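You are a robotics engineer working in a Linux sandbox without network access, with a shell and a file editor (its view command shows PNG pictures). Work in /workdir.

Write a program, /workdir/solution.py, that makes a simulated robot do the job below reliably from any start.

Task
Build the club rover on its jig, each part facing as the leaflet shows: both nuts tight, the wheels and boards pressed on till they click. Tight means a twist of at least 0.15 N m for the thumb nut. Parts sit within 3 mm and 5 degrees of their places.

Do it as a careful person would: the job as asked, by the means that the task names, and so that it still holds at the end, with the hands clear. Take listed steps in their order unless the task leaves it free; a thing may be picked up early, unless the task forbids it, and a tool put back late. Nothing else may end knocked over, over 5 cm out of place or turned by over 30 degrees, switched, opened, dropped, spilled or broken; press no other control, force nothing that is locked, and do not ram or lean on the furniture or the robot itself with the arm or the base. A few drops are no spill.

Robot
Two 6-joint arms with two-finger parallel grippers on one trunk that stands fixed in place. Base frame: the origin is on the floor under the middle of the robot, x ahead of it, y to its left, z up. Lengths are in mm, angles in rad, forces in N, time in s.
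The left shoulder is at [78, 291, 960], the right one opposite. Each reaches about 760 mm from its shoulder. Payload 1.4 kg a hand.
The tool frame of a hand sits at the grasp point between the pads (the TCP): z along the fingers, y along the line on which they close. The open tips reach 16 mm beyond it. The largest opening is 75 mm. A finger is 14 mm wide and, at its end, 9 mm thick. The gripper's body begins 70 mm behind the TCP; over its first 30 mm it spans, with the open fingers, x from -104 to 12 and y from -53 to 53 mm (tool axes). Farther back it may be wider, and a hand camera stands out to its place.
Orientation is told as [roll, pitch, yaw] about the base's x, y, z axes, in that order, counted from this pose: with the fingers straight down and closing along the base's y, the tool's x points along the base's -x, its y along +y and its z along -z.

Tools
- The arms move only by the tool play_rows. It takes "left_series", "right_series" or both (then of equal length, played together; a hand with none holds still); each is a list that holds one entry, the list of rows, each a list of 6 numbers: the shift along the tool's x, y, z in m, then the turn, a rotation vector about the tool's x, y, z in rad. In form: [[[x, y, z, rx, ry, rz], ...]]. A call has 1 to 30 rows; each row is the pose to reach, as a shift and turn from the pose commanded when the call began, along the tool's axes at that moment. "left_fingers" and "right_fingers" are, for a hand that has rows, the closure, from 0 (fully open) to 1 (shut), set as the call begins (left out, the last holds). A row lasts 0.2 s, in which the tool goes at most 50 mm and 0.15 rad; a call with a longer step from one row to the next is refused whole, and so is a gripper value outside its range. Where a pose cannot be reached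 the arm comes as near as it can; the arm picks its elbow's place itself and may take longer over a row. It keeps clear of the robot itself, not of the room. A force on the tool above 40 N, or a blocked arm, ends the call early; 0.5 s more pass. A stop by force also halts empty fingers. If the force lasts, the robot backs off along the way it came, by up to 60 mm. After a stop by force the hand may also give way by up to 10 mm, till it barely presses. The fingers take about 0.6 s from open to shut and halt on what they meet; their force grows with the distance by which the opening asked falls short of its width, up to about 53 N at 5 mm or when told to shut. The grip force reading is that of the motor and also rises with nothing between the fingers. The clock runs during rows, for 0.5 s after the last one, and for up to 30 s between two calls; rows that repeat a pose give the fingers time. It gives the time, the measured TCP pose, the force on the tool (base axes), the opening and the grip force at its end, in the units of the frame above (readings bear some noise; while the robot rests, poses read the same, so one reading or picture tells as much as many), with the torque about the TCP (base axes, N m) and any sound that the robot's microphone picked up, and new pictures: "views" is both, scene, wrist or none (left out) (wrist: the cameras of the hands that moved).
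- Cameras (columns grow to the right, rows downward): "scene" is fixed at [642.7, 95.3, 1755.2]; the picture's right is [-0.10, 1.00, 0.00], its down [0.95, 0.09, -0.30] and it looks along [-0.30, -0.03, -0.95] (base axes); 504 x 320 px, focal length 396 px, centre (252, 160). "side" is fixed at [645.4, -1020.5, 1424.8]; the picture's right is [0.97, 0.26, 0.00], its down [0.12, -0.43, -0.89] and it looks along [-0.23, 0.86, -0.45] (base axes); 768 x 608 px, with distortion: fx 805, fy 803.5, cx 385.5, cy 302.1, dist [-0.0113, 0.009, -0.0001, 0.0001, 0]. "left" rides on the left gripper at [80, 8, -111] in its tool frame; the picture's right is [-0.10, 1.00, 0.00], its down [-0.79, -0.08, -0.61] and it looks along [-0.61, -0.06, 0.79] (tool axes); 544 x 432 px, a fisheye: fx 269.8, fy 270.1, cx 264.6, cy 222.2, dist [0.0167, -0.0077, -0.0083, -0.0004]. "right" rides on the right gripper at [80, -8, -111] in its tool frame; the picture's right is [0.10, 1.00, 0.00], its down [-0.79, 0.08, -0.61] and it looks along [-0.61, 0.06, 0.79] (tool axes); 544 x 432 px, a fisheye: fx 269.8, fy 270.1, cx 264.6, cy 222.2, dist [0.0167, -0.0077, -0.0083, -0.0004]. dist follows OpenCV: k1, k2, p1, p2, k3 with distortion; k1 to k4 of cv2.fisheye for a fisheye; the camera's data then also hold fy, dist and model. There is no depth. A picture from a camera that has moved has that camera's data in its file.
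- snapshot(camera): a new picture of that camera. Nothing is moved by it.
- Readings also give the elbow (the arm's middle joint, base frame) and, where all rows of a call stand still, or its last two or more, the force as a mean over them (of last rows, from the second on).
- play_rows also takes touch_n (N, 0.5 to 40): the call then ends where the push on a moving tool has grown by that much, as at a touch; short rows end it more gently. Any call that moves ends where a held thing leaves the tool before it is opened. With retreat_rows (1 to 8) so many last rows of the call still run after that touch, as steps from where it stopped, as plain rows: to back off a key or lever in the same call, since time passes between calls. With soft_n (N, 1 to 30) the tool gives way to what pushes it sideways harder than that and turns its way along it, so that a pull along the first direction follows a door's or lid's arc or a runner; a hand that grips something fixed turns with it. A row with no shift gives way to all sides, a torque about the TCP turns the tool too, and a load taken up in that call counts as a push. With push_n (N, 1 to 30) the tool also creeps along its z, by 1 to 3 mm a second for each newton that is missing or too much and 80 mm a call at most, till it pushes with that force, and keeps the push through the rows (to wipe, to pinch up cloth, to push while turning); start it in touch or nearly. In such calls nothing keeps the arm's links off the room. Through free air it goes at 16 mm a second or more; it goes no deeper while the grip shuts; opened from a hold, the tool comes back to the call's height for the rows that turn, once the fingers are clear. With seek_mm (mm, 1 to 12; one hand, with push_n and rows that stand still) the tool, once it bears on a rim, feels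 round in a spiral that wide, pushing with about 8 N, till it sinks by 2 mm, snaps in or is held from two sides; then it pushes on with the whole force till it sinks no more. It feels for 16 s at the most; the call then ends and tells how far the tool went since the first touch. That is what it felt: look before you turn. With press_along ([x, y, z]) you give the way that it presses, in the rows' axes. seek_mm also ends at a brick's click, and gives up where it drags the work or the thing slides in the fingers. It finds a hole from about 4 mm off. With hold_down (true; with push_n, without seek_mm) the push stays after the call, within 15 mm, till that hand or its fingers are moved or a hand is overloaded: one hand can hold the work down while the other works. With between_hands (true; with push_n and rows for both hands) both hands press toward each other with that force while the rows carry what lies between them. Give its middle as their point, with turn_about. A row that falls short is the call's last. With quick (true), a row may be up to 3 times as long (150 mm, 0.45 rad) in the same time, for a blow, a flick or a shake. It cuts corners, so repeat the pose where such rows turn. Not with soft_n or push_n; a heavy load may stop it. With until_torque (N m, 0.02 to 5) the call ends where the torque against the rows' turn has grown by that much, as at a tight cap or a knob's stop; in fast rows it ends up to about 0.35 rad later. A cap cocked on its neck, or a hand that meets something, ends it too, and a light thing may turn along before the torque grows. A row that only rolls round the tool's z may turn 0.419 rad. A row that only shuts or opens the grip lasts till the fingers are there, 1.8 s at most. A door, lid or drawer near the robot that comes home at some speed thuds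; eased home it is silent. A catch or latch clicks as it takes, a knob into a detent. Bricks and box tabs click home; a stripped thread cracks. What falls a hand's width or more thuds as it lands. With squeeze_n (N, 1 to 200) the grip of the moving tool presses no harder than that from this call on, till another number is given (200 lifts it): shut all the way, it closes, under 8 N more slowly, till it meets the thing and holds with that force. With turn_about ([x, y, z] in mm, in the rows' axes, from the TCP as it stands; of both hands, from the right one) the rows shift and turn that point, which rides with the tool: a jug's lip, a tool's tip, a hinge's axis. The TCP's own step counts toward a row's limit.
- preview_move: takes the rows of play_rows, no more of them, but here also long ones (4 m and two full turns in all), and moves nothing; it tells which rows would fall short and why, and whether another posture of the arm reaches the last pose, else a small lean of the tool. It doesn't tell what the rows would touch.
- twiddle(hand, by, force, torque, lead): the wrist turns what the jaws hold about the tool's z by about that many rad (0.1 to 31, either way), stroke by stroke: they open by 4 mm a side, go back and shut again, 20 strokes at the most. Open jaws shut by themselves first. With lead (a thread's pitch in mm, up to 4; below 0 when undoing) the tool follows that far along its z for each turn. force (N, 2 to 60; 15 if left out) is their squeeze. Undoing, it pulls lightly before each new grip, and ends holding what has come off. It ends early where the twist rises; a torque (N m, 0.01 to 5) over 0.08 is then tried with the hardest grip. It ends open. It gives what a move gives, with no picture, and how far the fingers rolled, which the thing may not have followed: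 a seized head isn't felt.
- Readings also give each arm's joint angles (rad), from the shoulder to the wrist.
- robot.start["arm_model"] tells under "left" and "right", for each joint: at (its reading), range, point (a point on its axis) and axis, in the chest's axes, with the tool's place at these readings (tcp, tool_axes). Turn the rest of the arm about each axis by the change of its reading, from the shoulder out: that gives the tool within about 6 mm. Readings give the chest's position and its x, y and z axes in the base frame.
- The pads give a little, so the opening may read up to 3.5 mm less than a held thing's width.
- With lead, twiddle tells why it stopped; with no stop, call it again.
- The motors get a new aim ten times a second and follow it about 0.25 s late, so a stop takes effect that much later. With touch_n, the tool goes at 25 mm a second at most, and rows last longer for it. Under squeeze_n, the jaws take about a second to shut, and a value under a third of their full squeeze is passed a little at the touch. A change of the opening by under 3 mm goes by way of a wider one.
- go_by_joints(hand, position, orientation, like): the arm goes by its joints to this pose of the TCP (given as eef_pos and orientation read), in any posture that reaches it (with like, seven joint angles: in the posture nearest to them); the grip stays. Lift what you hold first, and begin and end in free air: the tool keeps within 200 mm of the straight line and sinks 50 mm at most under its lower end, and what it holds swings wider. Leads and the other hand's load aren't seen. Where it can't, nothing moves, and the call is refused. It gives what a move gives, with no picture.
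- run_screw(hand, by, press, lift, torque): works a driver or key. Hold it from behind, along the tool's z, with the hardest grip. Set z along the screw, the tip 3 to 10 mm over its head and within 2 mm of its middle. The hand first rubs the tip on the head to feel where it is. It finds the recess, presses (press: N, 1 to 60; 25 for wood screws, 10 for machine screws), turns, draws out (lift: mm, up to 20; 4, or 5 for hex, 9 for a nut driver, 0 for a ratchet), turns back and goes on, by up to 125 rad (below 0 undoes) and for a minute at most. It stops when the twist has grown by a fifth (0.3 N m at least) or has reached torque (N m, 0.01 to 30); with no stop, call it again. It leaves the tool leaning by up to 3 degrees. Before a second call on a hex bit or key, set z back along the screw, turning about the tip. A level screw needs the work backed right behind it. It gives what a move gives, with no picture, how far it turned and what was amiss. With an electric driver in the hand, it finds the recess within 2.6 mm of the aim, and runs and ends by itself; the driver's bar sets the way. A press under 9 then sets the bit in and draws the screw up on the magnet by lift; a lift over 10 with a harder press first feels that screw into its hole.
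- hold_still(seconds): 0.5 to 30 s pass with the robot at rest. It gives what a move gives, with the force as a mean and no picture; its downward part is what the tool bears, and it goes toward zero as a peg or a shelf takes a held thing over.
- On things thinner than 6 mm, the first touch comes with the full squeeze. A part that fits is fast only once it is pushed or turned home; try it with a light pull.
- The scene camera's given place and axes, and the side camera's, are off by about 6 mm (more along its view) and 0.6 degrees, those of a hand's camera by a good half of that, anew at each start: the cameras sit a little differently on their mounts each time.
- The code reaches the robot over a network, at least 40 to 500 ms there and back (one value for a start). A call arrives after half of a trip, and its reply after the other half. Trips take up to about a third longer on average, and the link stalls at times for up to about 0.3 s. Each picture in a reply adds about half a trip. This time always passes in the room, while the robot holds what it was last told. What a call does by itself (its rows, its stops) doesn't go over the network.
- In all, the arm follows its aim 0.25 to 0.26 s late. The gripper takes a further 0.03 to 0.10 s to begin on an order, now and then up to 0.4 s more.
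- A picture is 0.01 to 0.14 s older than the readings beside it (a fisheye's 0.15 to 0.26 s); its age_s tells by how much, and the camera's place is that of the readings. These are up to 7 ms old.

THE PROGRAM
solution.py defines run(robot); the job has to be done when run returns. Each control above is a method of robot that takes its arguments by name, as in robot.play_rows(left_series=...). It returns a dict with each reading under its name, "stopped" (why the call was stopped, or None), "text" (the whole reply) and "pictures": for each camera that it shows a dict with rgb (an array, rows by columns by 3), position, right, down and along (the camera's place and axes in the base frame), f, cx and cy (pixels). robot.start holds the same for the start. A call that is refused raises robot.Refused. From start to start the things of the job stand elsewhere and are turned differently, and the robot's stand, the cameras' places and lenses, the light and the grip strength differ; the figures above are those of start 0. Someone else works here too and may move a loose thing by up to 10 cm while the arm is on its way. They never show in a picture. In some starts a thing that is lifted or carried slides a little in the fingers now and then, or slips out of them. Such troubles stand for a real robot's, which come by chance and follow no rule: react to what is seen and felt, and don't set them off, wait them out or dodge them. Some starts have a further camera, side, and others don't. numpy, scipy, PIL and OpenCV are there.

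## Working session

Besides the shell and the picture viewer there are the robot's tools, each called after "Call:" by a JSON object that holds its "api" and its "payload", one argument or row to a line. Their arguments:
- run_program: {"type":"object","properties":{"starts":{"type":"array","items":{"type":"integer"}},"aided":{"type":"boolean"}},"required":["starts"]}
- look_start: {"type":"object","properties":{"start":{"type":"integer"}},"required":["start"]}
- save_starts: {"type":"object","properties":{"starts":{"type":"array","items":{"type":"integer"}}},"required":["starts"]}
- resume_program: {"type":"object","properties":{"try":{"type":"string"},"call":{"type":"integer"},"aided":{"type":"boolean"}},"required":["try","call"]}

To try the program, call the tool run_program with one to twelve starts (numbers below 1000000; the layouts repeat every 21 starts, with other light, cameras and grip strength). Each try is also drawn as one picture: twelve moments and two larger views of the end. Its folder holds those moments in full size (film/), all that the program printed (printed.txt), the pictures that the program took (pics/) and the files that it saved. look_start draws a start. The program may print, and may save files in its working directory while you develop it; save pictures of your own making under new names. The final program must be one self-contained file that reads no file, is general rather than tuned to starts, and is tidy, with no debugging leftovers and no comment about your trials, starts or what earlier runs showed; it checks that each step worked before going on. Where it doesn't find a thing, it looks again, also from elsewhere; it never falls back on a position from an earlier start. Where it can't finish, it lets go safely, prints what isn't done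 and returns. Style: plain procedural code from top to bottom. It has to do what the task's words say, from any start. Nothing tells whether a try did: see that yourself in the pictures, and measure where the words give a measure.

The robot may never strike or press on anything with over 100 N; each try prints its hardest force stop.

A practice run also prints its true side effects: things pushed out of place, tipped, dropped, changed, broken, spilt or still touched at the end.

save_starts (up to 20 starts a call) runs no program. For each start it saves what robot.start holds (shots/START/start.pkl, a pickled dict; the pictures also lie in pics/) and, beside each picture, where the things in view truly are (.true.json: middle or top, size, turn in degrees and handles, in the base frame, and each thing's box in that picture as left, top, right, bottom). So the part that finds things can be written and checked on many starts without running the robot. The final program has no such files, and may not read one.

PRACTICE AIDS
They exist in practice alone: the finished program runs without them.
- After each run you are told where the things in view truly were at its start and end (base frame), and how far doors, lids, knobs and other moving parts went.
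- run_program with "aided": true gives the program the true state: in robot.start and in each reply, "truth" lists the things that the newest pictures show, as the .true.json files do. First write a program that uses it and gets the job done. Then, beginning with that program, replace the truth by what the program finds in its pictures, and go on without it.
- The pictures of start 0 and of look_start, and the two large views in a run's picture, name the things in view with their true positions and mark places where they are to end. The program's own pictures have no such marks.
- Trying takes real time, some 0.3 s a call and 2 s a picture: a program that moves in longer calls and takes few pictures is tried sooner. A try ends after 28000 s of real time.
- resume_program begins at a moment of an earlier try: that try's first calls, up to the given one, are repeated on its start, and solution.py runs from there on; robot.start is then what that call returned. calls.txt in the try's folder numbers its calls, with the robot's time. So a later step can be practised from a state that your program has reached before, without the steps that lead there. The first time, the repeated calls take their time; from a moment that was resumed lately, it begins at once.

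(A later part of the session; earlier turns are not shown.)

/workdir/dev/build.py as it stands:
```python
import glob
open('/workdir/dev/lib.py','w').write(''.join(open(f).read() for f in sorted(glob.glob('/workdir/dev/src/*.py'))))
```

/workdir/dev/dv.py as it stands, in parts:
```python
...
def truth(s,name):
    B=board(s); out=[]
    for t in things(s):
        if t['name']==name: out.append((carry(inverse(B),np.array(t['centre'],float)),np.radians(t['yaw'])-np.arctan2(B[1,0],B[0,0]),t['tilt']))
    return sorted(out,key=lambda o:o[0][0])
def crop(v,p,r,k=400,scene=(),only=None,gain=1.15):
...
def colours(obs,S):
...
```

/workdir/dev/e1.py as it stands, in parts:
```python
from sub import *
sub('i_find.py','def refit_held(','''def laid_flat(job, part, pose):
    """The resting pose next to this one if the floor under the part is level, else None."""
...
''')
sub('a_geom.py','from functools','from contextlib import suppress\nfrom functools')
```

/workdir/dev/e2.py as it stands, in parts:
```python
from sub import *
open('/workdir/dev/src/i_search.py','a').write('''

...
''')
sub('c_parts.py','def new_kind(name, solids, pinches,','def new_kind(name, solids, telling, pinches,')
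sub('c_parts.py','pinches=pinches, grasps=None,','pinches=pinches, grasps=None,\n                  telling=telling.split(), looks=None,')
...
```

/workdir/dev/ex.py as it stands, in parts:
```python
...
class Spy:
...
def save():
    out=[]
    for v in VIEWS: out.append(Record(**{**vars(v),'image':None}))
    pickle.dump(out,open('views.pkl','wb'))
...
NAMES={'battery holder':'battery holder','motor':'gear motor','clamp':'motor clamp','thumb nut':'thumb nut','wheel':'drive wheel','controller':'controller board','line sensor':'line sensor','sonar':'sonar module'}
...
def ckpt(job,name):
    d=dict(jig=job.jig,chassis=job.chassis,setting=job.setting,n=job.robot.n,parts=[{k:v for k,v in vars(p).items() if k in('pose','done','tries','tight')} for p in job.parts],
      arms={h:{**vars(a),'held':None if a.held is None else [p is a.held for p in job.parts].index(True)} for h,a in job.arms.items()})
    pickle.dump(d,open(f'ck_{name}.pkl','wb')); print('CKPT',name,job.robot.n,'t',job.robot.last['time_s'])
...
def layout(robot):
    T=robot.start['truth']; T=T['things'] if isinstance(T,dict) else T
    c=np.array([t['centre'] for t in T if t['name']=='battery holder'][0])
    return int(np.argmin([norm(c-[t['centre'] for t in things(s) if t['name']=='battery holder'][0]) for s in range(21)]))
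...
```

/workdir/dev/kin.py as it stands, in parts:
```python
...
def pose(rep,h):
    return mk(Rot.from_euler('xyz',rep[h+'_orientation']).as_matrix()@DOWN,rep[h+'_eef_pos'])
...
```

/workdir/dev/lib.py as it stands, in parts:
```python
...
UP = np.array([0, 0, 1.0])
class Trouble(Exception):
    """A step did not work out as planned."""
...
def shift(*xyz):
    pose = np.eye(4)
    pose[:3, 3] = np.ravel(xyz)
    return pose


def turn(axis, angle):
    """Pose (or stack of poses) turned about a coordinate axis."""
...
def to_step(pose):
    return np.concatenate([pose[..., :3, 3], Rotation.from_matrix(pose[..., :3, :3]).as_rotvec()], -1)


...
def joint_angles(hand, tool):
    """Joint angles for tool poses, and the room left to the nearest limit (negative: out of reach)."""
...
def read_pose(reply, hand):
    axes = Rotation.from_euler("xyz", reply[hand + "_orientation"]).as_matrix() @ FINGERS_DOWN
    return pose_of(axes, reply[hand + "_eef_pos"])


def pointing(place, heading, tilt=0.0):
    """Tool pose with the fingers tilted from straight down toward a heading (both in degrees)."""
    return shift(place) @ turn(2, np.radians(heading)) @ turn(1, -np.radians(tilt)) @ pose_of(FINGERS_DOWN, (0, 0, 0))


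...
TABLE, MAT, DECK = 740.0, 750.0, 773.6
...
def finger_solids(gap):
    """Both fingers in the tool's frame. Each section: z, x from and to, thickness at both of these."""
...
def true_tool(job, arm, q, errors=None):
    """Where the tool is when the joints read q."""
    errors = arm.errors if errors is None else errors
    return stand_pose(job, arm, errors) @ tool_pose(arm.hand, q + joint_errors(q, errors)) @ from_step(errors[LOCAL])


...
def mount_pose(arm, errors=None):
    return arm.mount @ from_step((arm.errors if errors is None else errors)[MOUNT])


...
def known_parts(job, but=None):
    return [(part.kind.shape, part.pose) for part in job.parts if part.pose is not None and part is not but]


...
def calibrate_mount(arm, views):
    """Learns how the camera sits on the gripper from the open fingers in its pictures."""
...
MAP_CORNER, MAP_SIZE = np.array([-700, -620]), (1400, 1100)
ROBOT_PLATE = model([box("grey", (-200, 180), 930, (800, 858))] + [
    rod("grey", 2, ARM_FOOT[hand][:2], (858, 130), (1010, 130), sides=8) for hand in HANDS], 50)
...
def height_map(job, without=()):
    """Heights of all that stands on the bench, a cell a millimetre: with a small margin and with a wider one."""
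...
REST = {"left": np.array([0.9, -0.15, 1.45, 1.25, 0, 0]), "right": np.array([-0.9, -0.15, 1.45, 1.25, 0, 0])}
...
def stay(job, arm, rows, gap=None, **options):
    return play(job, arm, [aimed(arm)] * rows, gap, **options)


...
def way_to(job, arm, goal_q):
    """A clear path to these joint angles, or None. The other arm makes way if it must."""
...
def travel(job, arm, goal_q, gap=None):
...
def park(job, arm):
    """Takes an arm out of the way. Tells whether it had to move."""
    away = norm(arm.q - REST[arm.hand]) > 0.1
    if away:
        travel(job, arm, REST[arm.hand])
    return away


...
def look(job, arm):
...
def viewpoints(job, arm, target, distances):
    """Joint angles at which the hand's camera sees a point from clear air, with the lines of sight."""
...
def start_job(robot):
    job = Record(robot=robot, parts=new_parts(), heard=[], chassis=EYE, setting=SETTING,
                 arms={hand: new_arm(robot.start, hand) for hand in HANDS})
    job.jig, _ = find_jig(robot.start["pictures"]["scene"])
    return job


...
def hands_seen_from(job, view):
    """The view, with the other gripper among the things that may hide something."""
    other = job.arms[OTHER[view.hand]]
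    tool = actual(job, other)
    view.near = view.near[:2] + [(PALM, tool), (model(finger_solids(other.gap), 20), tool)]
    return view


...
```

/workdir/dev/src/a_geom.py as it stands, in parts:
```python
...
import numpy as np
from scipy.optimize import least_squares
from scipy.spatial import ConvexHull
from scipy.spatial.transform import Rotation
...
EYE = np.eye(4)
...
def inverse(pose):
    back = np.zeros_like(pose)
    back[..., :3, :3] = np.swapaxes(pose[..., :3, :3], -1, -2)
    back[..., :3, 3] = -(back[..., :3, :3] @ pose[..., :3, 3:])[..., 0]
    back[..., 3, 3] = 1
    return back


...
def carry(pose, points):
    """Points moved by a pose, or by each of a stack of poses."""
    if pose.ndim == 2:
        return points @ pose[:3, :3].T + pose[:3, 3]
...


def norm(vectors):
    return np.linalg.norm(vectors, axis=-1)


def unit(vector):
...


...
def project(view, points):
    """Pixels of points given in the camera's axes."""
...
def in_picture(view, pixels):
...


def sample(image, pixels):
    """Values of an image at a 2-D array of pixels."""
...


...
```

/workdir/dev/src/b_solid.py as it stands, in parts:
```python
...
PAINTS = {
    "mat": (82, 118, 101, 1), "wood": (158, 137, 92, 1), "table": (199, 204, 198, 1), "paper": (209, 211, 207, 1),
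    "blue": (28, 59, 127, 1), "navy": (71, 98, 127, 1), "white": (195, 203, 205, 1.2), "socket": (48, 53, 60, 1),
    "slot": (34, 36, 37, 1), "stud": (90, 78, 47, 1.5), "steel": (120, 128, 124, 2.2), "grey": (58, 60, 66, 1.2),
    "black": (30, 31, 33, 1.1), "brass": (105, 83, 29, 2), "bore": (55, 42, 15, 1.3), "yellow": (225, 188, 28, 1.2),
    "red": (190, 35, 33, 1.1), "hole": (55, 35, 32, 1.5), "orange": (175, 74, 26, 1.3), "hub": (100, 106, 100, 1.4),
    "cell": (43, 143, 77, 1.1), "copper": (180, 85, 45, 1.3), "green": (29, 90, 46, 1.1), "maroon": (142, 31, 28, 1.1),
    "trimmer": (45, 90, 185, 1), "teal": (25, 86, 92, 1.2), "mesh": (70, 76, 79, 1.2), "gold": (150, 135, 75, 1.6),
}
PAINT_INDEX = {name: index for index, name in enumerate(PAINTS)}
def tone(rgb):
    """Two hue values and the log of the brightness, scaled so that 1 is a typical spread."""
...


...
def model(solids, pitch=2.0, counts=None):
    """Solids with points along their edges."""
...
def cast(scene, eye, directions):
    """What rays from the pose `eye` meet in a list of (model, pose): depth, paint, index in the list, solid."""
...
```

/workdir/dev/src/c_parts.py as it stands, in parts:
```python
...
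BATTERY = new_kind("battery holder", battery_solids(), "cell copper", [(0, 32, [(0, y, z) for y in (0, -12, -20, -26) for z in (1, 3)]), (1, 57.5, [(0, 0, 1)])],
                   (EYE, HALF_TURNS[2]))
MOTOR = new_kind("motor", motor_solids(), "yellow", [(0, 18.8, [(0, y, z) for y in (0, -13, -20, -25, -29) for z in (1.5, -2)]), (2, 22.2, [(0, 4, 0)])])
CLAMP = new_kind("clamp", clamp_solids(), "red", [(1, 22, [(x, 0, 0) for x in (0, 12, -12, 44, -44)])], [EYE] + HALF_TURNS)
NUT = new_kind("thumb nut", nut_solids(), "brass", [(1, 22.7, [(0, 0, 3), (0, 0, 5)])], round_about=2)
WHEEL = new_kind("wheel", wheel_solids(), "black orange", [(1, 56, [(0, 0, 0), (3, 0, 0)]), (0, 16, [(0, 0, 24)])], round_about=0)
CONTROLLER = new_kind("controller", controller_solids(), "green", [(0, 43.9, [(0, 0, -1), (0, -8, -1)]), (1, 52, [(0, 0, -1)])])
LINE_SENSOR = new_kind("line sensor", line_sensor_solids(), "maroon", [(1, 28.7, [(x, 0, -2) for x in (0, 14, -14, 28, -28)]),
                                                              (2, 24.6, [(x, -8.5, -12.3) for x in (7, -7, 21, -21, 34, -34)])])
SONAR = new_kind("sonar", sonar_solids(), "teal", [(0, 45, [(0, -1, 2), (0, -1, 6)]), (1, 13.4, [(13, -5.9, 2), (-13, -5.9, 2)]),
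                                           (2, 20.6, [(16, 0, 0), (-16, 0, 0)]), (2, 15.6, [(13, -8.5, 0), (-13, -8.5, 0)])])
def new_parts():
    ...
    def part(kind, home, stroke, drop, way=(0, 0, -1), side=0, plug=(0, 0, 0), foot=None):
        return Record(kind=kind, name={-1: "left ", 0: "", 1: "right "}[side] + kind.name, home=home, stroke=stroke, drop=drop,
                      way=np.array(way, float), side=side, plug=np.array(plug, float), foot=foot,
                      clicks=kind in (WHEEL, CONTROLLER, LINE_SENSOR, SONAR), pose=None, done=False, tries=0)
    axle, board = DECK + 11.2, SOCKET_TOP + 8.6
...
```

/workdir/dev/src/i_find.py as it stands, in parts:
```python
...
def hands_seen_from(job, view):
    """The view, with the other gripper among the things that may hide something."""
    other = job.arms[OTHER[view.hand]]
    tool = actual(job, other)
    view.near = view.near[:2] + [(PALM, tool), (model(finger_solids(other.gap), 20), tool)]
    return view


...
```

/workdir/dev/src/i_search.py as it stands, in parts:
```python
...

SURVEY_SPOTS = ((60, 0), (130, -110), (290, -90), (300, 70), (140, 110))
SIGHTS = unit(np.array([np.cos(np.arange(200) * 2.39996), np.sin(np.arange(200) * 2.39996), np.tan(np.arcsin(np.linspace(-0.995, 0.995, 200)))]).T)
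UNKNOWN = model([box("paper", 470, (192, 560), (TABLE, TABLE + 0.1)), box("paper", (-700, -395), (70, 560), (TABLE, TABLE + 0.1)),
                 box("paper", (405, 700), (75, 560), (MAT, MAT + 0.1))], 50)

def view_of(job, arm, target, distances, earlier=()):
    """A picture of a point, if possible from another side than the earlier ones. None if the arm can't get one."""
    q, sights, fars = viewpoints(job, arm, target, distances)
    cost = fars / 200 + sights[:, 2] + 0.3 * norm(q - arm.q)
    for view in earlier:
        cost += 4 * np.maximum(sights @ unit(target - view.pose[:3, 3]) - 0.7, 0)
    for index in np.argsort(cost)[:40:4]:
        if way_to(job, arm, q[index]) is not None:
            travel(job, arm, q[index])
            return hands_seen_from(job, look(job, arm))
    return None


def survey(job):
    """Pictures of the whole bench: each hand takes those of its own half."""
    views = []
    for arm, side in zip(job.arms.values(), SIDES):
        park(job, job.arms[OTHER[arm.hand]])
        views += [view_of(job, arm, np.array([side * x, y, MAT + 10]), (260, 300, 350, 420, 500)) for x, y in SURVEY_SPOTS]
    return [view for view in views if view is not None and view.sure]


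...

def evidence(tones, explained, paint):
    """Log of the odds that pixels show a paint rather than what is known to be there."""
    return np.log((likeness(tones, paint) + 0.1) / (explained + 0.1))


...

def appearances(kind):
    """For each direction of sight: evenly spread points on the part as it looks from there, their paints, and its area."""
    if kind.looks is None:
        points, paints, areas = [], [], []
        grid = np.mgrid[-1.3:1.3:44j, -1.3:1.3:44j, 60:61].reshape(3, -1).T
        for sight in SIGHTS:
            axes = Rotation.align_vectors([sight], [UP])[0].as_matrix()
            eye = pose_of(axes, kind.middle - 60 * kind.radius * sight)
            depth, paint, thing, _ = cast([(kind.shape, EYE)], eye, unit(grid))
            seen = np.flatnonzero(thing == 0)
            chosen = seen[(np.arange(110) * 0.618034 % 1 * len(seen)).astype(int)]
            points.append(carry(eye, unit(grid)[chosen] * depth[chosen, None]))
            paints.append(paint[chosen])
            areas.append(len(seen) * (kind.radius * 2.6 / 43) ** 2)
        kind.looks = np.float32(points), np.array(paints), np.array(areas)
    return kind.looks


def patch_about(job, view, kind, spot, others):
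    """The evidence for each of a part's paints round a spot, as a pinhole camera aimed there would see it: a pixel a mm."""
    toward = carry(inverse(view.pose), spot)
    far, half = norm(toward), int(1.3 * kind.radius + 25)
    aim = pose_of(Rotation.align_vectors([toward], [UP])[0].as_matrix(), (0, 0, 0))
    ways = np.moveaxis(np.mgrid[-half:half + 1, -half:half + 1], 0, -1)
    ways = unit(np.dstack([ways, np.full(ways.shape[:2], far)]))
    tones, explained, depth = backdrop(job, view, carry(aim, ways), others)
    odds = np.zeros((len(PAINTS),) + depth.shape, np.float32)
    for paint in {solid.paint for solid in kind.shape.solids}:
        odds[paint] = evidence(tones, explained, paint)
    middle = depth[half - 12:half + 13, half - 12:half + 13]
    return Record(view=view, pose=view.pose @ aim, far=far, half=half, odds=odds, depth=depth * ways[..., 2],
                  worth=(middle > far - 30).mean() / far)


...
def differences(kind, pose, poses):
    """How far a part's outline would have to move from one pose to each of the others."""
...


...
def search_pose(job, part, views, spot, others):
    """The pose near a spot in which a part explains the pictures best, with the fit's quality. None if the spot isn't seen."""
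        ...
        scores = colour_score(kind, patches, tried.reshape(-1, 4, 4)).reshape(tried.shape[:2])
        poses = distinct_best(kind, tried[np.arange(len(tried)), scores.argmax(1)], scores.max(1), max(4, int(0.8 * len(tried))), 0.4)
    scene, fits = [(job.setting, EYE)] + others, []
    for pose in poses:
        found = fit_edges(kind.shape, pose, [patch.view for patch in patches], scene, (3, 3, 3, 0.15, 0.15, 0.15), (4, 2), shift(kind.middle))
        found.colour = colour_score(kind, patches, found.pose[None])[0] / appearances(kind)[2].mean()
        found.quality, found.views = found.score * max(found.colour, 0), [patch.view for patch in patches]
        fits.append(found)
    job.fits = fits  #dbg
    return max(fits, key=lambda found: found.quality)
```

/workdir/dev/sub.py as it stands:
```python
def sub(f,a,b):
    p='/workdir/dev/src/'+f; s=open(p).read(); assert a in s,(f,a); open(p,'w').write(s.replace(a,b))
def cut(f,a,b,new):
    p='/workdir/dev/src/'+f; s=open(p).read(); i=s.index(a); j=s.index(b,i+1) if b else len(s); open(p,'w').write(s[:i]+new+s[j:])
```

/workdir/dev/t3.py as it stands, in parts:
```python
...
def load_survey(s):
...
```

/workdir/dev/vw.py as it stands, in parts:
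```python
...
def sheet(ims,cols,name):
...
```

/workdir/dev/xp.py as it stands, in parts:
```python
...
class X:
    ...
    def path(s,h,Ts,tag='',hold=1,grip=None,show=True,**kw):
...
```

View /workdir/v/a.png

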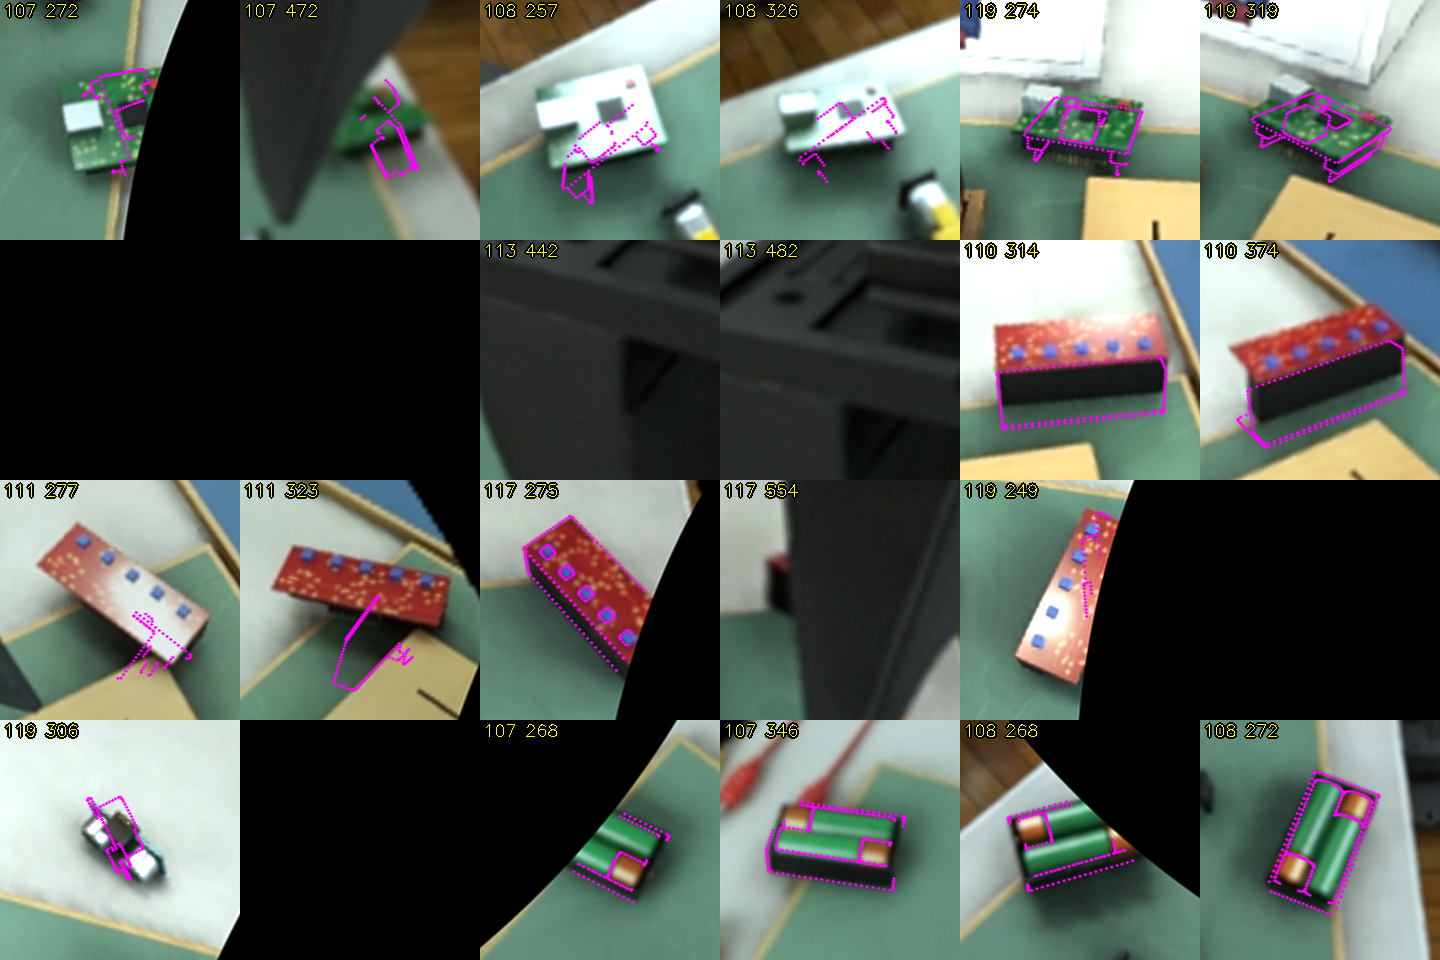

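```bash
cd /workdir/dev; export OMP_NUM_THREADS=1 OPENBLAS_NUM_THREADS=1
cat > e3.py <<'E'
from sub import *
sub('a_geom.py','from scipy.optimize import least_squares\n','from scipy.ndimage import gaussian_filter\n')
sub('b_solid.py','"red": (190, 35, 33, 1.1)','"red": (180, 40, 37, 1.1)')
sub('b_solid.py','"yellow": (225, 188, 28, 1.2)','"yellow": (210, 183, 33, 1.2)')
sub('b_solid.py','"teal": (25, 86, 92, 1.2)','"teal": (28, 92, 96, 1.2)')
sub('b_solid.py','"maroon": (142, 31, 28, 1.1)','"maroon": (138, 35, 31, 1.1)')
sub('b_solid.py','"cell": (43, 143, 77, 1.1), "copper": (180, 85, 45, 1.3)','"cell": (39, 128, 70, 1.1), "copper": (160, 80, 42, 1.3)')
sub('b_solid.py','"orange": (175, 74, 26, 1.3)','"orange": (155, 66, 24, 1.3)')
sub('b_solid.py','"brass": (105, 83, 29, 2)','"brass": (112, 91, 33, 2)')
cut('i_search.py','SURVEY_SPOTS','SIGHTS =','')
cut('i_search.py','def survey(job)','def appearances','''def survey(job, points):
    """Pictures from the hands that show each of these points well, and twice if that can be done."""
    options = []
    for arm in job.arms.values():
        q = np.concatenate([viewpoints(job, arm, point, (250, 310, 390, 480))[0] for point in points[::len(points) // 14 + 1]])
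        options += [(arm, row) for row in q[::len(q) // 1500 + 1]]
    cameras = np.concatenate([true_tool(job, arm, np.reshape([q for a, q in options if a is arm], (-1, 6))) @ mount_pose(arm)
                              for arm in job.arms.values()])
    local = carry(inverse(cameras), points)
    across, down = np.arctan2(local[..., 0], local[..., 2]), np.arctan2(local[..., 1], np.hypot(local[..., 0], local[..., 2]))
    steep = np.minimum((cameras[:, None, 2, 3] - MAT) / norm(local) / 0.7, 1)
    worth = (np.hypot(across, down) < 0.82) * (down < -0.15) * (down > -0.62) * steep * np.minimum(330 / norm(local), 1) ** 2
    wanted, chosen, views = np.ones(len(points)), [], []
    while len(chosen) < 14 and (worth @ wanted).max() > 0.012 * len(points) + 0.5:
        best = (worth @ wanted).argmax()
        chosen.append(options[best])
        wanted *= 1 - 0.75 * worth[best]
        worth *= np.minimum(norm(cameras[:, :3, 3] - cameras[best, :3, 3]) / 120, 1)[:, None]
    while chosen:
        arm, q = chosen.pop(np.argmin([norm(q - arm.q) + 100 * (arm.hand == "right") for arm, q in chosen]))
        if way_to(job, arm, q) is not None:
            travel(job, arm, q)
            views.append(hands_seen_from(job, look(job, arm)))
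    return [view for view in views if view.sure]


def bench_points(middle=(0, 0), radius=1000):
    """Points just above the bench, where a loose part may lie."""
    points = np.mgrid[-420:421:30, -190:171:30, MAT + 10:MAT + 11].reshape(3, -1).T
    return points[norm(points[:, :2] - middle[:2]) < radius]


def tone_cells(tones):
    cells = np.clip((tones - TONE_CORNER) / TONE_STEP, 0, np.array(TONE_CELLS) - 1).astype(int)
    return np.ravel_multi_index(np.moveaxis(cells, -1, 0), TONE_CELLS)


@lru_cache(None)
def tone_shares():
    """How often each paint shows in each cell of tones under changing light, shade and gloss. The last row: anything at all."""
    random, count, shares = np.random.default_rng(0), 20000, []
    for name, (*colour, spread) in PAINTS.items():
        light = np.exp(random.normal(0, 0.13 * spread ** 2, count)) * np.minimum(random.uniform(0.3, 2.2, count), 1)
        gloss = GLOSS.get(name, 0.02) * 260 * random.random(count) ** 6
        cells = tone_cells(tone(np.minimum(np.outer(light, colour) + gloss[:, None], 255)))
        counts = np.bincount(cells, minlength=np.prod(TONE_CELLS)).reshape(TONE_CELLS) / count
        shares.append(sum(share * gaussian_filter(counts, width / TONE_STEP) for share, width in ((0.7, 0.2), (0.3, 0.5))).ravel())
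    return np.float32(shares + [np.mean(shares, 0) + 2 * STRAY_SHARE])


def backdrop(job, view, ways, others):
    """Along a 2-D array of rays: the cells of the picture's tones, how well known things explain them, and how far these are."""
    pixels = project(view, ways)
    cells = tone_cells(tone(sample(view.image, pixels)))
    depth, paint, thing, _ = cast([(UNKNOWN, EYE), (job.setting, EYE)] + others + view.near, view.pose, ways.reshape(-1, 3))
    depth, paint = np.where(thing == 0, 1e4, depth).reshape(cells.shape), np.where(thing == 0, -1, paint).reshape(cells.shape)
    explained = np.max([cv2.dilate(np.uint8(paint == index), np.ones((3, 3))) * tone_shares()[index, cells] for index in np.unique(paint)], 0)
    return cells, explained, np.where(in_picture(view, pixels), depth, 0)


def evidence(cells, explained, paint):
    """Log of the odds that pixels show a paint rather than what is known to be there."""
    return np.clip(np.log((tone_shares()[paint, cells] + STRAY_SHARE) / (explained + STRAY_SHARE)), -2, 3)


def likely_spots(job, kind, views, others, count):
    """Points just above the bench where the pictures show most of a part's telling colours."""
    grid = np.moveaxis(np.mgrid[-480:481:4, -196:241:4], 0, -1)
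    floor = height_map(job, job.parts)[0][grid[..., 1] - MAP_CORNER[1], grid[..., 0] - MAP_CORNER[0]]
    points = np.dstack([grid, np.minimum(floor, DECK) + 10])
    total, weights = 0, 0.3
    for view in views:
        local = carry(inverse(view.pose), points)
        cells, explained, depth = backdrop(job, view, unit(local), others)
        weight = (depth > norm(local) - 15) * np.minimum(300 / norm(local), 1.5) ** 3
        odds = np.max([evidence(cells, explained + 0.5 * tone_shares()[-1, cells], PAINT_INDEX[paint]) for paint in kind.telling], 0)
        total, weights = total + weight * np.maximum(odds, 0) ** 2, weights + weight
    heat, spots = cv2.GaussianBlur(total / weights, (0, 0), kind.radius / 10), []
    job.heat = heat.copy()  #dbg
    while len(spots) < count and (not spots or heat.max() > 0.15 * spots[0][1]):
        spots.append((points[np.unravel_index(heat.argmax(), heat.shape)], heat.max()))
        heat[norm(grid - spots[-1][0][:2]) < 1.3 * kind.radius + 10] = 0
    return [spot for spot, _ in spots]


''')
sub('i_search.py','UNKNOWN = model(','''TONE_CORNER, TONE_STEP, TONE_CELLS, STRAY_SHARE = np.array([-6, -6, 9.2]), 0.2, (72, 56, 29), 1e-5
GLOSS = {"green": 1, "maroon": 1, "teal": 1, "blue": 1, "cell": 0.6, "copper": 0.5, "red": 0.3, "yellow": 0.3, "orange": 0.2, "black": 0.15}
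UNKNOWN = model(''')
sub('i_search.py','''    tones, explained, depth = backdrop(job, view, carry(aim, ways), others)''','''    cells, explained, depth = backdrop(job, view, carry(aim, ways), others)''')
sub('i_search.py','evidence(tones, explained, paint)\n    middle','evidence(cells, explained, paint)\n    middle')
E
python3 e3.py; python3 build.py
cat > t7.py <<'E'
from t3 import *
ORDER=[1,3,6,0,9,8,10,4]
for s in map(int,sys.argv[1:]):
    job,V=load_survey(s); print('==',s,s%21)
    for k in ORDER:
        p=job.parts[k]; same=[q for q in job.parts if q.kind is p.kind]; others=known_parts(job)
        t=time.time(); spots=likely_spots(job,p.kind,V,others,len(same)+2); t1=time.time()-t; T=truth(s%21,NAMES[p.kind.name]); o=f'{p.kind.name[:6]} {t1:.1f}'; fs=[]
        for sp in spots:
            t=time.time(); f=search_pose(job,p,V,sp,others)
            if f is None: o+=' none'; continue
            c=carry(f.pose,p.kind.middle); d=min(norm(c-x[0]) for x in T); d0=min(norm(sp-x[0]) for x in T); fs.append(f)
            o+=f' | d{d0:.0f}>{d:.0f} e{f.score:.2f} c{f.colour:.1f}'
        for q,f in zip(same,sorted(fs,key=lambda f:-f.quality)):
            if f.score>.3: q.pose=f.pose
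        print(o)
E
(python3 t7.py 105 107 108 110 > /tmp/a.txt &  python3 t7.py 111 113 117 119 > /tmp/b.txt; wait); cat /tmp/a.txt /tmp/b.txt
```

```text
== 105 0
motor 0.8 | d11>1 e0.60 c2.5 | d13>1 e0.58 c2.4 | d169>168 e0.18 c0.3
clamp 0.4 | d12>1 e0.50 c3.2 | d383>401 e0.39 c0.6 | d218>212 e0.30 c0.4
wheel 0.4 | d251>244 e0.29 c1.2 | d247>241 e0.22 c0.8 | d253>256 e0.17 c0.9 | d242>240 e0.18 c1.1
batter 0.5 | d13>3 e0.49 c2.4 | d275>281 e0.20 c0.7 | d600>623 e0.22 c1.3
line s 0.5 | d18>3 e0.50 c2.3 | d563>588 e0.44 c0.2 | d450>476 e0.53 c0.0
contro 0.5 | d7>2 e0.48 c2.0 | d40>2 e0.42 c1.7 | d467>465 e0.10 c-0.3
sonar 0.5 | d4>2 e0.57 c1.8 | d40>26 e0.47 c1.0 | d45>2 e0.46 c1.7
thumb  0.5 | d5>2 e0.68 c2.9 | d3>2 e0.66 c2.8
== 107 2
motor 0.4 | d18>0 e0.57 c1.9 | d11>2 e0.57 c1.5
clamp 0.5 | d2>2 e0.49 c3.9 | d616>606 e0.20 c1.5
wheel 0.5 | d36>1 e0.69 c0.9 | d10>2 e0.72 c1.2 | d19>2 e0.71 c1.0 | d206>190 e0.30 c0.2
batter 0.5 | d8>2 e0.52 c1.4 | d657>666 e0.48 c0.5 | d715>712 e0.20 c0.2
line s 0.5 | d23>2 e0.51 c2.0 | d38>2 e0.61 c2.3 | d589>603 e0.11 c0.5
contro 0.6 | d21>1 e0.44 c1.0 | d465>475 e0.14 c-0.4 | d427>429 e0.17 c0.1
sonar 0.8 | d13>3 e0.46 c1.8 | d141>173 e0.21 c0.1 | d169>203 e0.13 c0.1
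thumb  0.6 | d4>1 e0.71 c2.1 | d6>3 e0.73 c1.8
== 108 3
motor 0.6 | d17>0 e0.60 c1.9 | d13>1 e0.51 c2.2
clamp 0.7 | d2>1 e0.48 c3.0 | d462>452 e0.30 c1.5 | d209>221 e0.18 c-0.1
wheel 0.5 | d15>1 e0.69 c1.4 | d13>1 e0.60 c1.4 | d41>2 e0.68 c1.5 | d90>98 e0.12 c-0.1
batter 0.8 | d3>2 e0.38 c1.6 | d444>433 e0.12 c0.8
line s 0.5 | d10>2 e0.60 c2.6 | d523>525 e0.10 c-0.4 | d62>2 e0.24 c2.1
contro 0.8 | d17>14 e0.11 c0.4 | d408>423 e0.16 c0.0 | d467>474 e0.18 c0.1
sonar 0.6 | d337>334 e0.12 c1.3 | d5>2 e0.45 c1.5
thumb  0.7 | d3>1 e0.61 c0.9 | d8>3 e0.53 c0.3 | d182>202 e0.35 c0.0 | d116>140 e0.20 c0.0
== 110 5
motor 0.4 | d18>1 e0.59 c2.1 | d11>3 e0.56 c2.4
clamp 0.5 | d2>2 e0.53 c4.1 | d624>632 e0.31 c0.9
wheel 0.5 | d169>191 e0.54 c1.1 | d25>1 e0.70 c1.3 | d17>1 e0.71 c1.5 | d215>189 e0.51 c1.0
batter 0.6 | d4>1 e0.50 c1.7 | d461>468 e0.19 c0.7 | d818>834 e0.17 c0.5
line s 0.5 | d32>1 e0.53 c2.3 | d62>20 e0.37 c2.0 | d688>703 e0.26 c0.2
contro 0.6 | d10>1 e0.58 c2.3 | d560>574 e0.11 c-0.5 | d530>528 e0.15 c0.2
sonar 0.8 | d10>2 e0.50 c1.4 | d30>2 e0.53 c1.4
thumb  0.7 | d5>2 e0.61 c1.8 | d647>653 e0.58 c0.2 | d647>650 e0.68 c0.2 | d195>205 e0.53 c0.6
== 111 6
motor 0.8 | d13>0 e0.57 c2.2 | d12>1 e0.58 c1.5 | d73>79 e0.11 c-0.4 | d240>250 e0.43 c0.3
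clamp 0.4 | d4>1 e0.54 c2.9 | d620>614 e0.24 c0.7 | d207>196 e0.25 c0.1
wheel 0.4 | d10>1 e0.71 c1.3 | d18>1 e0.72 c1.5 | d37>1 e0.72 c1.4 | d236>254 e0.21 c0.3
batter 0.5 | d8>2 e0.44 c1.5 | d428>434 e0.16 c0.5 | d644>628 e0.22 c0.2
line s 0.6 | d29>2 e0.43 c1.3 | d680>683 e0.13 c-0.3 | d38>2 e0.44 c1.4
contro 0.5 | d14>1 e0.51 c2.0 | d32>1 e0.39 c1.2 | d400>404 e0.19 c0.1
sonar 0.6 | d11>2 e0.57 c2.0 | d31>2 e0.56 c1.9
thumb  0.9 | d3>2 e0.69 c1.8 | d13>2 e0.56 c1.2 | d113>136 e0.46 c0.1 | d544>551 e0.62 c0.0
== 113 8
motor 0.6 | d11>1 e0.57 c1.9 | d18>0 e0.57 c2.1
clamp 0.5 | d8>2 e0.48 c3.6 | d73>25 e0.26 c1.7
wheel 0.5 | d11>2 e0.73 c1.4 | d21>1 e0.72 c1.6 | d30>1 e0.72 c1.5 | d163>185 e0.23 c0.0
batter 0.5 | d4>1 e0.57 c1.8 | d682>675 e0.20 c0.2 | d837>841 e0.17 c0.4
line s 0.7 | d703>712 e0.28 c0.3 | d521>527 e0.36 c0.1 | d521>544 e0.00 c0.0
contro 0.7 | d328>311 e0.11 c-0.0 | d13>1 e0.54 c1.2 | d290>289 e0.18 c0.4
sonar 0.5 | d10>3 e0.51 c2.5 | d31>4 e0.49 c2.7
thumb  0.6 | d4>3 e0.45 c1.2 | d7>1 e0.62 c1.7 | d338>345 e0.46 c0.1 | d231>247 e0.44 c1.3
== 117 12
motor 0.6 | d13>2 e0.59 c2.1 | d15>1 e0.54 c2.2
clamp 0.5 | d2>1 e0.48 c3.5 | d619>611 e0.35 c1.9 | d216>242 e0.20 c-0.0
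wheel 0.5 | d25>1 e0.71 c1.2 | d13>1 e0.75 c1.3 | d26>1 e0.70 c1.1 | d98>122 e0.20 c-0.0
batter 0.7 | d3>1 e0.62 c2.2 | d498>495 e0.18 c0.7 | d512>499 e0.21 c0.7
line s 0.6 | d19>3 e0.63 c2.4 | d760>792 e0.28 c0.1 | d545>602 e0.01 c-0.2
contro 0.6 | d9>1 e0.49 c1.6 | d37>9 e0.24 c1.0 | d244>238 e0.12 c0.0
sonar 0.6 | d12>2 e0.54 c1.9 | d30>2 e0.53 c2.0
thumb  0.6 | d3>1 e0.65 c2.4 | d2>1 e0.63 c2.2 | d319>335 e0.53 c0.5
== 119 14
motor 0.4 | d11>2 e0.56 c2.2 | d18>1 e0.56 c2.2
clamp 0.6 | d8>2 e0.53 c3.8 | d72>12 e0.33 c2.7 | d210>213 e0.45 c0.2
wheel 0.6 | d21>1 e0.74 c1.6 | d17>2 e0.67 c1.3 | d30>1 e0.73 c1.6 | d220>239 e0.21 c0.2
batter 0.7 | d4>2 e0.52 c2.4 | d332>346 e0.09 c0.5 | d380>367 e0.11 c0.3
line s 0.8 | d714>718 e0.16 c0.3 | d13>4 e0.47 c1.8 | d48>4 e0.42 c1.6
contro 0.6 | d289>314 e0.17 c-0.2 | d11>1 e0.47 c1.3 | d277>255 e0.16 c0.2
sonar 0.6 | d282>309 e0.19 c0.3 | d244>244 e0.18 c-0.1 | d302>311 e0.16 c0.1
thumb  0.6 | d4>2 e0.67 c2.1 | d1>7 e0.63 c2.5 | d127>123 e0.56 c1.6 | d150>140 e0.55 c1.6
```

```bash
cd /workdir/dev; export OMP_NUM_THREADS=1 OPENBLAS_NUM_THREADS=1
cat > t8.py <<'E'
from t3 import *
ORDER=[1,3,0,9,6,8,10,4]; ims=[]
for s,kk in ((105,6),(110,6),(119,4),(113,4),(110,4),(108,4)):
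    job,V=load_survey(s)
    for k in ORDER[:ORDER.index(kk)]:
        p=job.parts[k]; same=[q for q in job.parts if q.kind is p.kind]
        for q,T in zip(same,truth(s%21,NAMES[p.kind.name])):
            f=search_pose(job,q,V,T[0],known_parts(job)); q.pose=f.pose if f and f.score>.3 else None
    p=job.parts[kk]; others=known_parts(job)
    for sp in (likely_spots(job,p.kind,V,others,4)+[None]*4)[:4]:
        f=None if sp is None else search_pose(job,p,V,sp,others)
        if f is None: ims+=[np.zeros((180,180,3),np.uint8)]*2; continue
        for v in (f.views*2)[:2]: ims.append(lab(crop(v,sp,45,180,[(p.kind.shape,f.pose)]),f'{s} {sp[:2].round()} {f.quality:.2f}'))
sheet(ims,8,'a')
E
python3 t8.py
```

```text
(no output)
```

View /workdir/v/a.png

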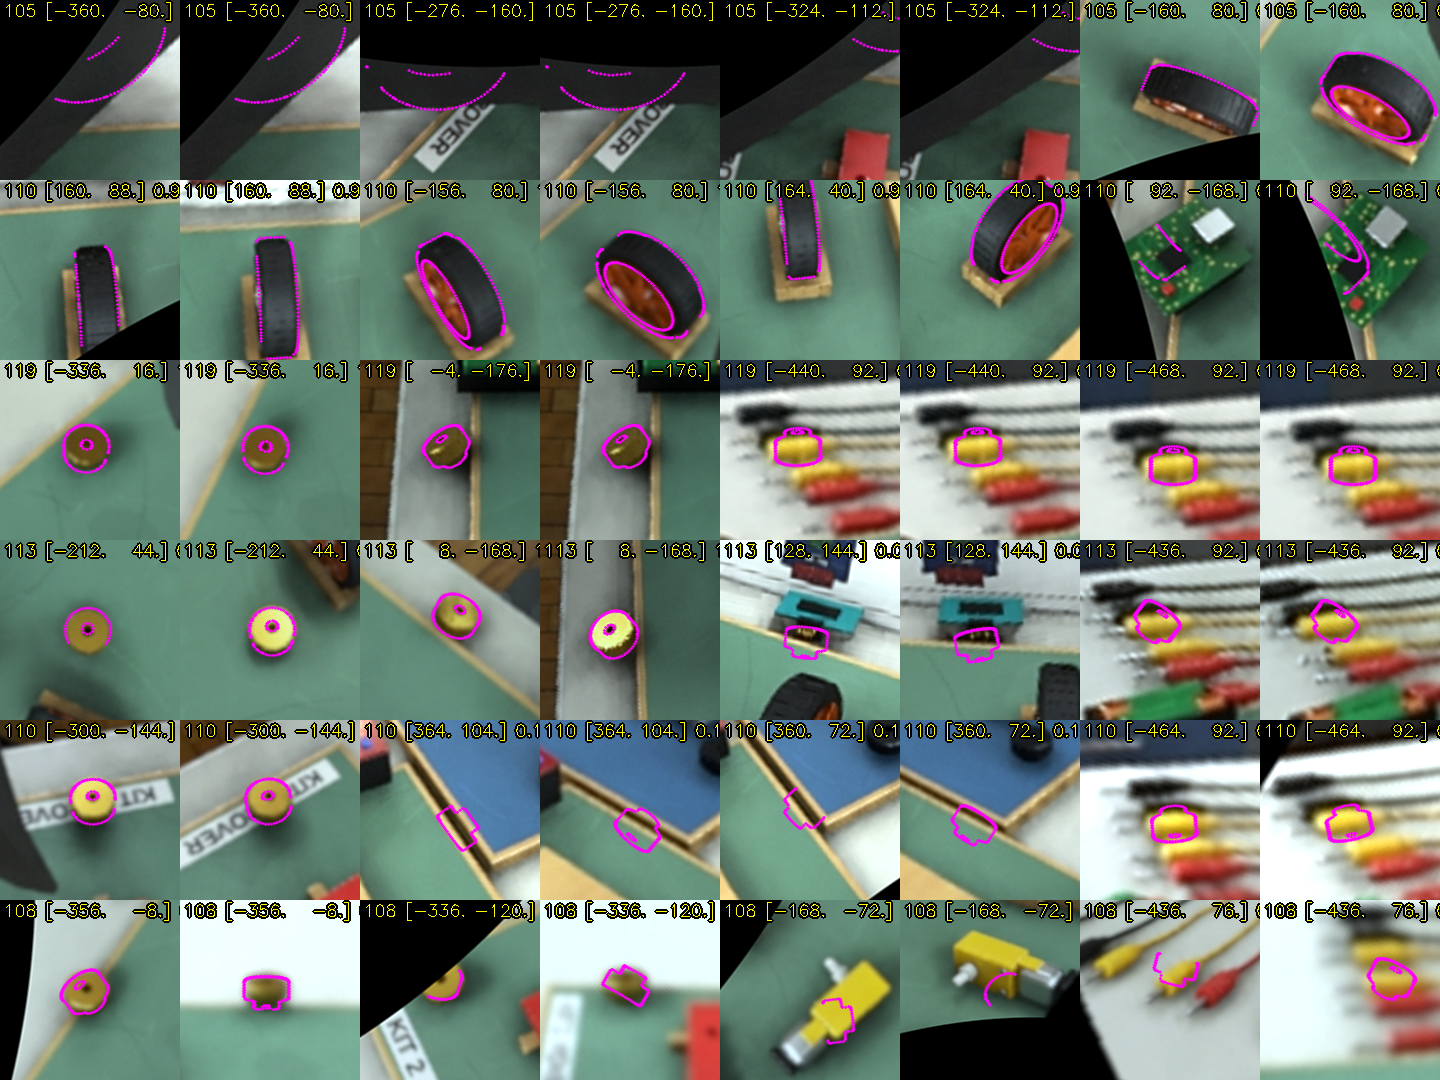

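```bash
cd /workdir/dev; export OMP_NUM_THREADS=1 OPENBLAS_NUM_THREADS=1
cat > e4.py <<'E'
from sub import *
sub('i_find.py','''with the other gripper among the things''','''with the robot's own stand and other gripper among the things''')
sub('i_find.py','''(model(finger_solids(other.gap), 20), tool)]''','''(model(finger_solids(other.gap), 20), tool), (ROBOT_PLATE, inverse(job.jig))]''')
sub('i_search.py','cv2.GaussianBlur(total / weights, (0, 0), kind.radius / 10), []','cv2.GaussianBlur(total / weights, (0, 0), kind.radius / 10) * np.where(cluttered(grid), 0.05, 1), []')
sub('i_search.py','def likely_spots(','''def cluttered(points):
    """Whether points lie among the tools and leads beside the mat."""
    return (np.abs(points[..., 0]) > 410) & (points[..., 1] > 55)


def likely_spots(''')
cut('i_search.py','def view_of','def survey','''def view_of(job, target, earlier=()):
    """A close picture of a point, if possible from another side than the earlier ones. None if no hand can get one."""
    options = []
    for arm in job.arms.values():
        q, sights, fars = viewpoints(job, arm, target, (170, 200, 240, 290, 350, 430))
        cost = fars / 110 + 2 * np.maximum(sights[:, 2] + 0.65, 0) + 0.25 * norm(q - arm.q)
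        for view in earlier:
            cost += 6 * np.maximum(sights @ unit(target - view.pose[:3, 3]) - 0.7, 0)
        options += [(cost[index], arm, q[index]) for index in np.argsort(cost)[:24:4]]
    for _, arm, q in sorted(options, key=lambda option: option[0]):
        if way_to(job, arm, q) is not None:
            travel(job, arm, q)
            return hands_seen_from(job, look(job, arm))
    return None


''')
open('/workdir/dev/src/i_search.py','a').write('''

def convincing(found):
    return found is not None and found.score > 0.35 and found.quality > 0.55


def look_closely(job, part, spot, views):
    """Takes close pictures of a spot from several sides, until they show the part there or show that it isn't."""
    close, found = [], None
    for count in range(4):
        close += [view for view in [view_of(job, spot, close)] if view is not None]
        if count:
            found = search_pose(job, part, close + views, spot, known_parts(job, part))
            print(" closely", part.name, spot.round(), found and (round(found.score, 2), round(found.colour, 2), round(found.lead, 2)))  #dbg
            if found is None or found.quality < 0.1 * count or (convincing(found) and found.lead > 1.15):
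                break
            spot = carry(found.pose, part.kind.middle)
    return found


def note_place(part, found):
    part.pose, part.views, part.spot = found.pose, found.views, carry(found.pose, part.kind.middle)


def find_part(job, part, views):
    """Looks for a part in these pictures, and has a closer look where they leave doubt. Tells whether it was found."""
    others, doubtful = known_parts(job, part), []
    for spot in likely_spots(job, part.kind, views, others, 3):
        found = search_pose(job, part, views, spot, others)
        print(" find", part.name, spot.round(), found and (round(found.score, 2), round(found.colour, 2), round(found.lead, 2)))  #dbg
        if convincing(found):
            note_place(part, found)
            return True
        doubtful.append(spot)
    for spot in doubtful:
        found = look_closely(job, part, spot, views)
        if convincing(found):
            note_place(part, found)
            return True
    return False


def find_parts(job, views):
    """Finds the parts that have no pose. Of two alike, the one that lies farther left is to go on the left."""
    for kind in (MOTOR, CLAMP, BATTERY, LINE_SENSOR, WHEEL, CONTROLLER, SONAR, NUT):
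        missing = [part for part in job.parts if part.kind is kind and part.pose is None]
        if all([find_part(job, part, views) for part in missing]) and len(missing) == 2 and missing[0].spot[0] > missing[1].spot[0]:
            first, second = [Record(**vars(part)) for part in missing]
            note_place(missing[0], second)
            note_place(missing[1], first)


def locate(job, part):
    """Finds a part that is not where it was: first round about there, then on the whole bench."""
    part.pose = None
    for radius in (140, 1000, 1000)[part.spot is None:]:
        if find_part(job, part, survey(job, bench_points(UP if part.spot is None else part.spot, radius))):
            return
    raise Trouble(f"the {part.name} is nowhere to be seen")
''')
sub('i_search.py','''    job.fits = fits  #dbg
    return max(fits, key=lambda found: found.quality)''','''    job.fits = fits  #dbg
    best = max(fits, key=lambda found: found.quality)
    rivals = [found.quality for found in fits if differences(kind, best.pose, found.pose[None])[0] > 0.5 * kind.radius]
    best.lead = best.quality / max(rivals + [0.01])
    return best''')
sub('c_parts.py','pose=None, done=False','pose=None, spot=None, views=[], done=False')
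E
python3 e4.py; python3 build.py
python3 - <<'E'
from dv import *
for k in (SONAR,LINE_SENSOR,CONTROLLER,BATTERY,NUT,MOTOR):
    print(k.name,[(r.pose[2,:3].round(2).tolist(),round(r.tipping)) for r in k.rests])
E
cat t_reach.py | head -30; grep -h -o "out of reach[^']*" /workdir/runs/*/printed.txt | sort | uniq -c | sort -rn | head
```

```text
sonar [([0.0, -0.99, -0.13], 50), ([0.0, 1.0, 0.0], 40), ([0.0, 0.2, -0.98], 29), ([-0.99, 0.13, 0.0], 6), ([0.99, 0.13, 0.0], 6), ([-0.94, 0.29, -0.19], 2), ([0.94, 0.29, -0.19], 2), ([0.0, 0.74, 0.67], 2)]
line sensor [([0.0, 1.0, 0.02], 54), ([0.0, -0.58, 0.82], 21), ([0.0, 0.0, 1.0], 14), ([-1.0, 0.0, 0.0], 12), ([1.0, 0.0, 0.0], 12), ([-0.0, 0.0, -1.0], 4), ([0.0, 0.55, -0.83], 3)]
controller [([0.0, 0.0, 1.0], 53), ([0.0, -0.9, 0.44], 11), ([0.0, 0.2, -0.98], 9), ([-0.9, 0.0, 0.44], 8), ([-1.0, 0.0, 0.06], 8), ([0.9, 0.0, 0.44], 8), ([1.0, 0.0, 0.06], 8), ([0.0, 0.9, 0.44], 3), ([0.0, -1.0, -0.06], 2)]
battery holder [([0.0, 0.0, 1.0], 63), ([-0.0, 0.0, -1.0], 35), ([1.0, 0.0, 0.0], 24), ([0.0, 1.0, 0.0], 14)]
thumb nut [([-0.0, 0.0, -1.0], 62), ([0.0, 0.0, 1.0], 38), ([0.61, 0.79, 0.0], 7), ([0.4, -0.59, 0.7], 5)]
motor [([-0.0, 0.0, -1.0], 37), ([0.0, 0.0, 1.0], 37), ([1.0, 0.0, 0.0], 33), ([0.0, -1.0, 0.0], 17), ([-0.96, 0.29, 0.0], 13), ([0.0, 1.0, 0.0], 13), ([-0.57, -0.82, 0.0], 7)]
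from dv import *
from mont import load as ld
import time
def fake(s):
    d=ld(s); return Record(parts=new_parts(),jig=board(s),chassis=EYE,setting=SETTING,arms={h:new_arm(d,h) for h in HANDS})
def show(T,kind=None): 
    z=T[:3,2]; return f"c{'XYZ'[abs(T[:3,1]).argmax()]} t{np.degrees(np.arccos(-z[2])):.0f}@{np.degrees(np.arctan2(z[1],z[0])):.0f}"
if __name__=='__main__':
  for s in(0,1,11,3,4,5,9,12,14,15,19):
    job=fake(s); t=time.time(); out=[]
    for p in job.parts:
        maps=height_map(job); o=p.name[:9]
        for h,arm in job.arms.items():
            c,T=seat_costs(job,arm,p,maps); i=c.argmin()
            if np.isfinite(c[i]): o+=f" {h[0].upper()}{c[i]:.1f} {show(T[i],p.kind)}"
        out.append(o); p.pose=p.home
    print(s,round(time.time()-t,1),' | '.join(out))
  print([len(p.kind.grasps.poses) for p in job.parts])
      3 out of reach, approached as far as the arm can: row 2 (row 2: the arm would meet the other arm; short by 8.0 mm and 0.017 rad)
      2 out of reach, approached as far as the arm can: row 20 (row 20: the arm would meet the other arm; short by 30.0 mm and 0.087 rad)
      2 out of reach, approached as far as the arm can: row 2 (row 2: the arm would meet the robot
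      1 out of reach, approached as far as the arm can: row 5 (row 5: joint 6 at its end (1 is at the shoulder); short by 4.0 mm and 0.105 rad)
      1 out of reach, approached as far as the arm can: row 3 (row 3: the arm would meet the other arm; short by 16.0 mm and 0.052 rad)
      1 out of reach, approached as far as the arm can: row 1 (row 1: the arm would meet the other arm; short by 5.0 mm and 0.087 rad)
      1 out of reach, approached as far as the arm can: row 1 (row 1: joint 6 at its end (1 is at the shoulder); short by 4.0 mm and 0.105 rad)
```

```bash
cd /workdir; cat > solution.py <<'E'
import sys; sys.path.insert(0,'/workdir/dev')
from ex import *
def guard(job):
    robot=job.robot.r; L,R=job.arms['left'],job.arms['right']; rnd=np.random.default_rng(0); log=[]
    for arm in (L,R): travel(job,arm,REST[arm.hand])
    for roll,gap in ((0,20),(np.pi/2,20),(-np.pi/2,45)):
        T=pointing((430,0,900),70,55)@turn(2,roll); q,room=joint_angles('right',T); print('room',room)
        if room<0.03: continue
        travel(job,R,q,gap); stay(job,R,3); stay(job,L,3,gap); TR=read_pose(job.robot.last,'right'); n=0
        while n<40:
            G=pointing(TR[:3,3]+rnd.uniform(-22,22,3),-70+rnd.uniform(-40,40),rnd.uniform(25,75))@turn(2,rnd.uniform(-2,2))
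            P=np.array([G@shift(0,0,d) for d in np.arange(-100,21,5)])
            if joint_angles('left',P)[1].min()<.05: continue
            n+=1; rows=to_step(inverse(L.aim)@P)*(.001,.001,.001,1,1,1)
            try: rep=robot.preview_move(left_series=[rows.tolist()])
            except robot.Refused as e: print('ref',e); continue
            log.append((TR,R.aim,P,gap,rep['text']))
            if n<3: print(rep['text'][:600])
        travel(job,R,REST['right'])
    pickle.dump(log,open('guard.pkl','wb'))
def run(robot):
    s=layout(robot); job=start_job(Spy(robot))
    if s==2: return guard(job)
    t=time.time()
    for arm in job.arms.values(): park(job,arm)
    vs=survey(job,bench_points()); print('views',len(vs),job.robot.last['time_s'])
    for arm in job.arms.values(): calibrate_mount(arm,[v for v in vs if v.hand==arm.hand])
    find_parts(job,vs)
    for p in job.parts:
        print(p.name, None if p.pose is None else round(min(norm(p.spot-x[0]) for x in truth(s,NAMES[p.kind.name])),1),end='; ')
    ckpt(job,'0'); save()
E
cd dev; python3 - <<'E'
s=open('ex.py').read()
s=s.replace("if k in('pose','done','tries','tight')","if k in('pose','done','tries','tight','spot','views')")
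open('ex.py','w').write(s)
E
```

```text
(no output)
```

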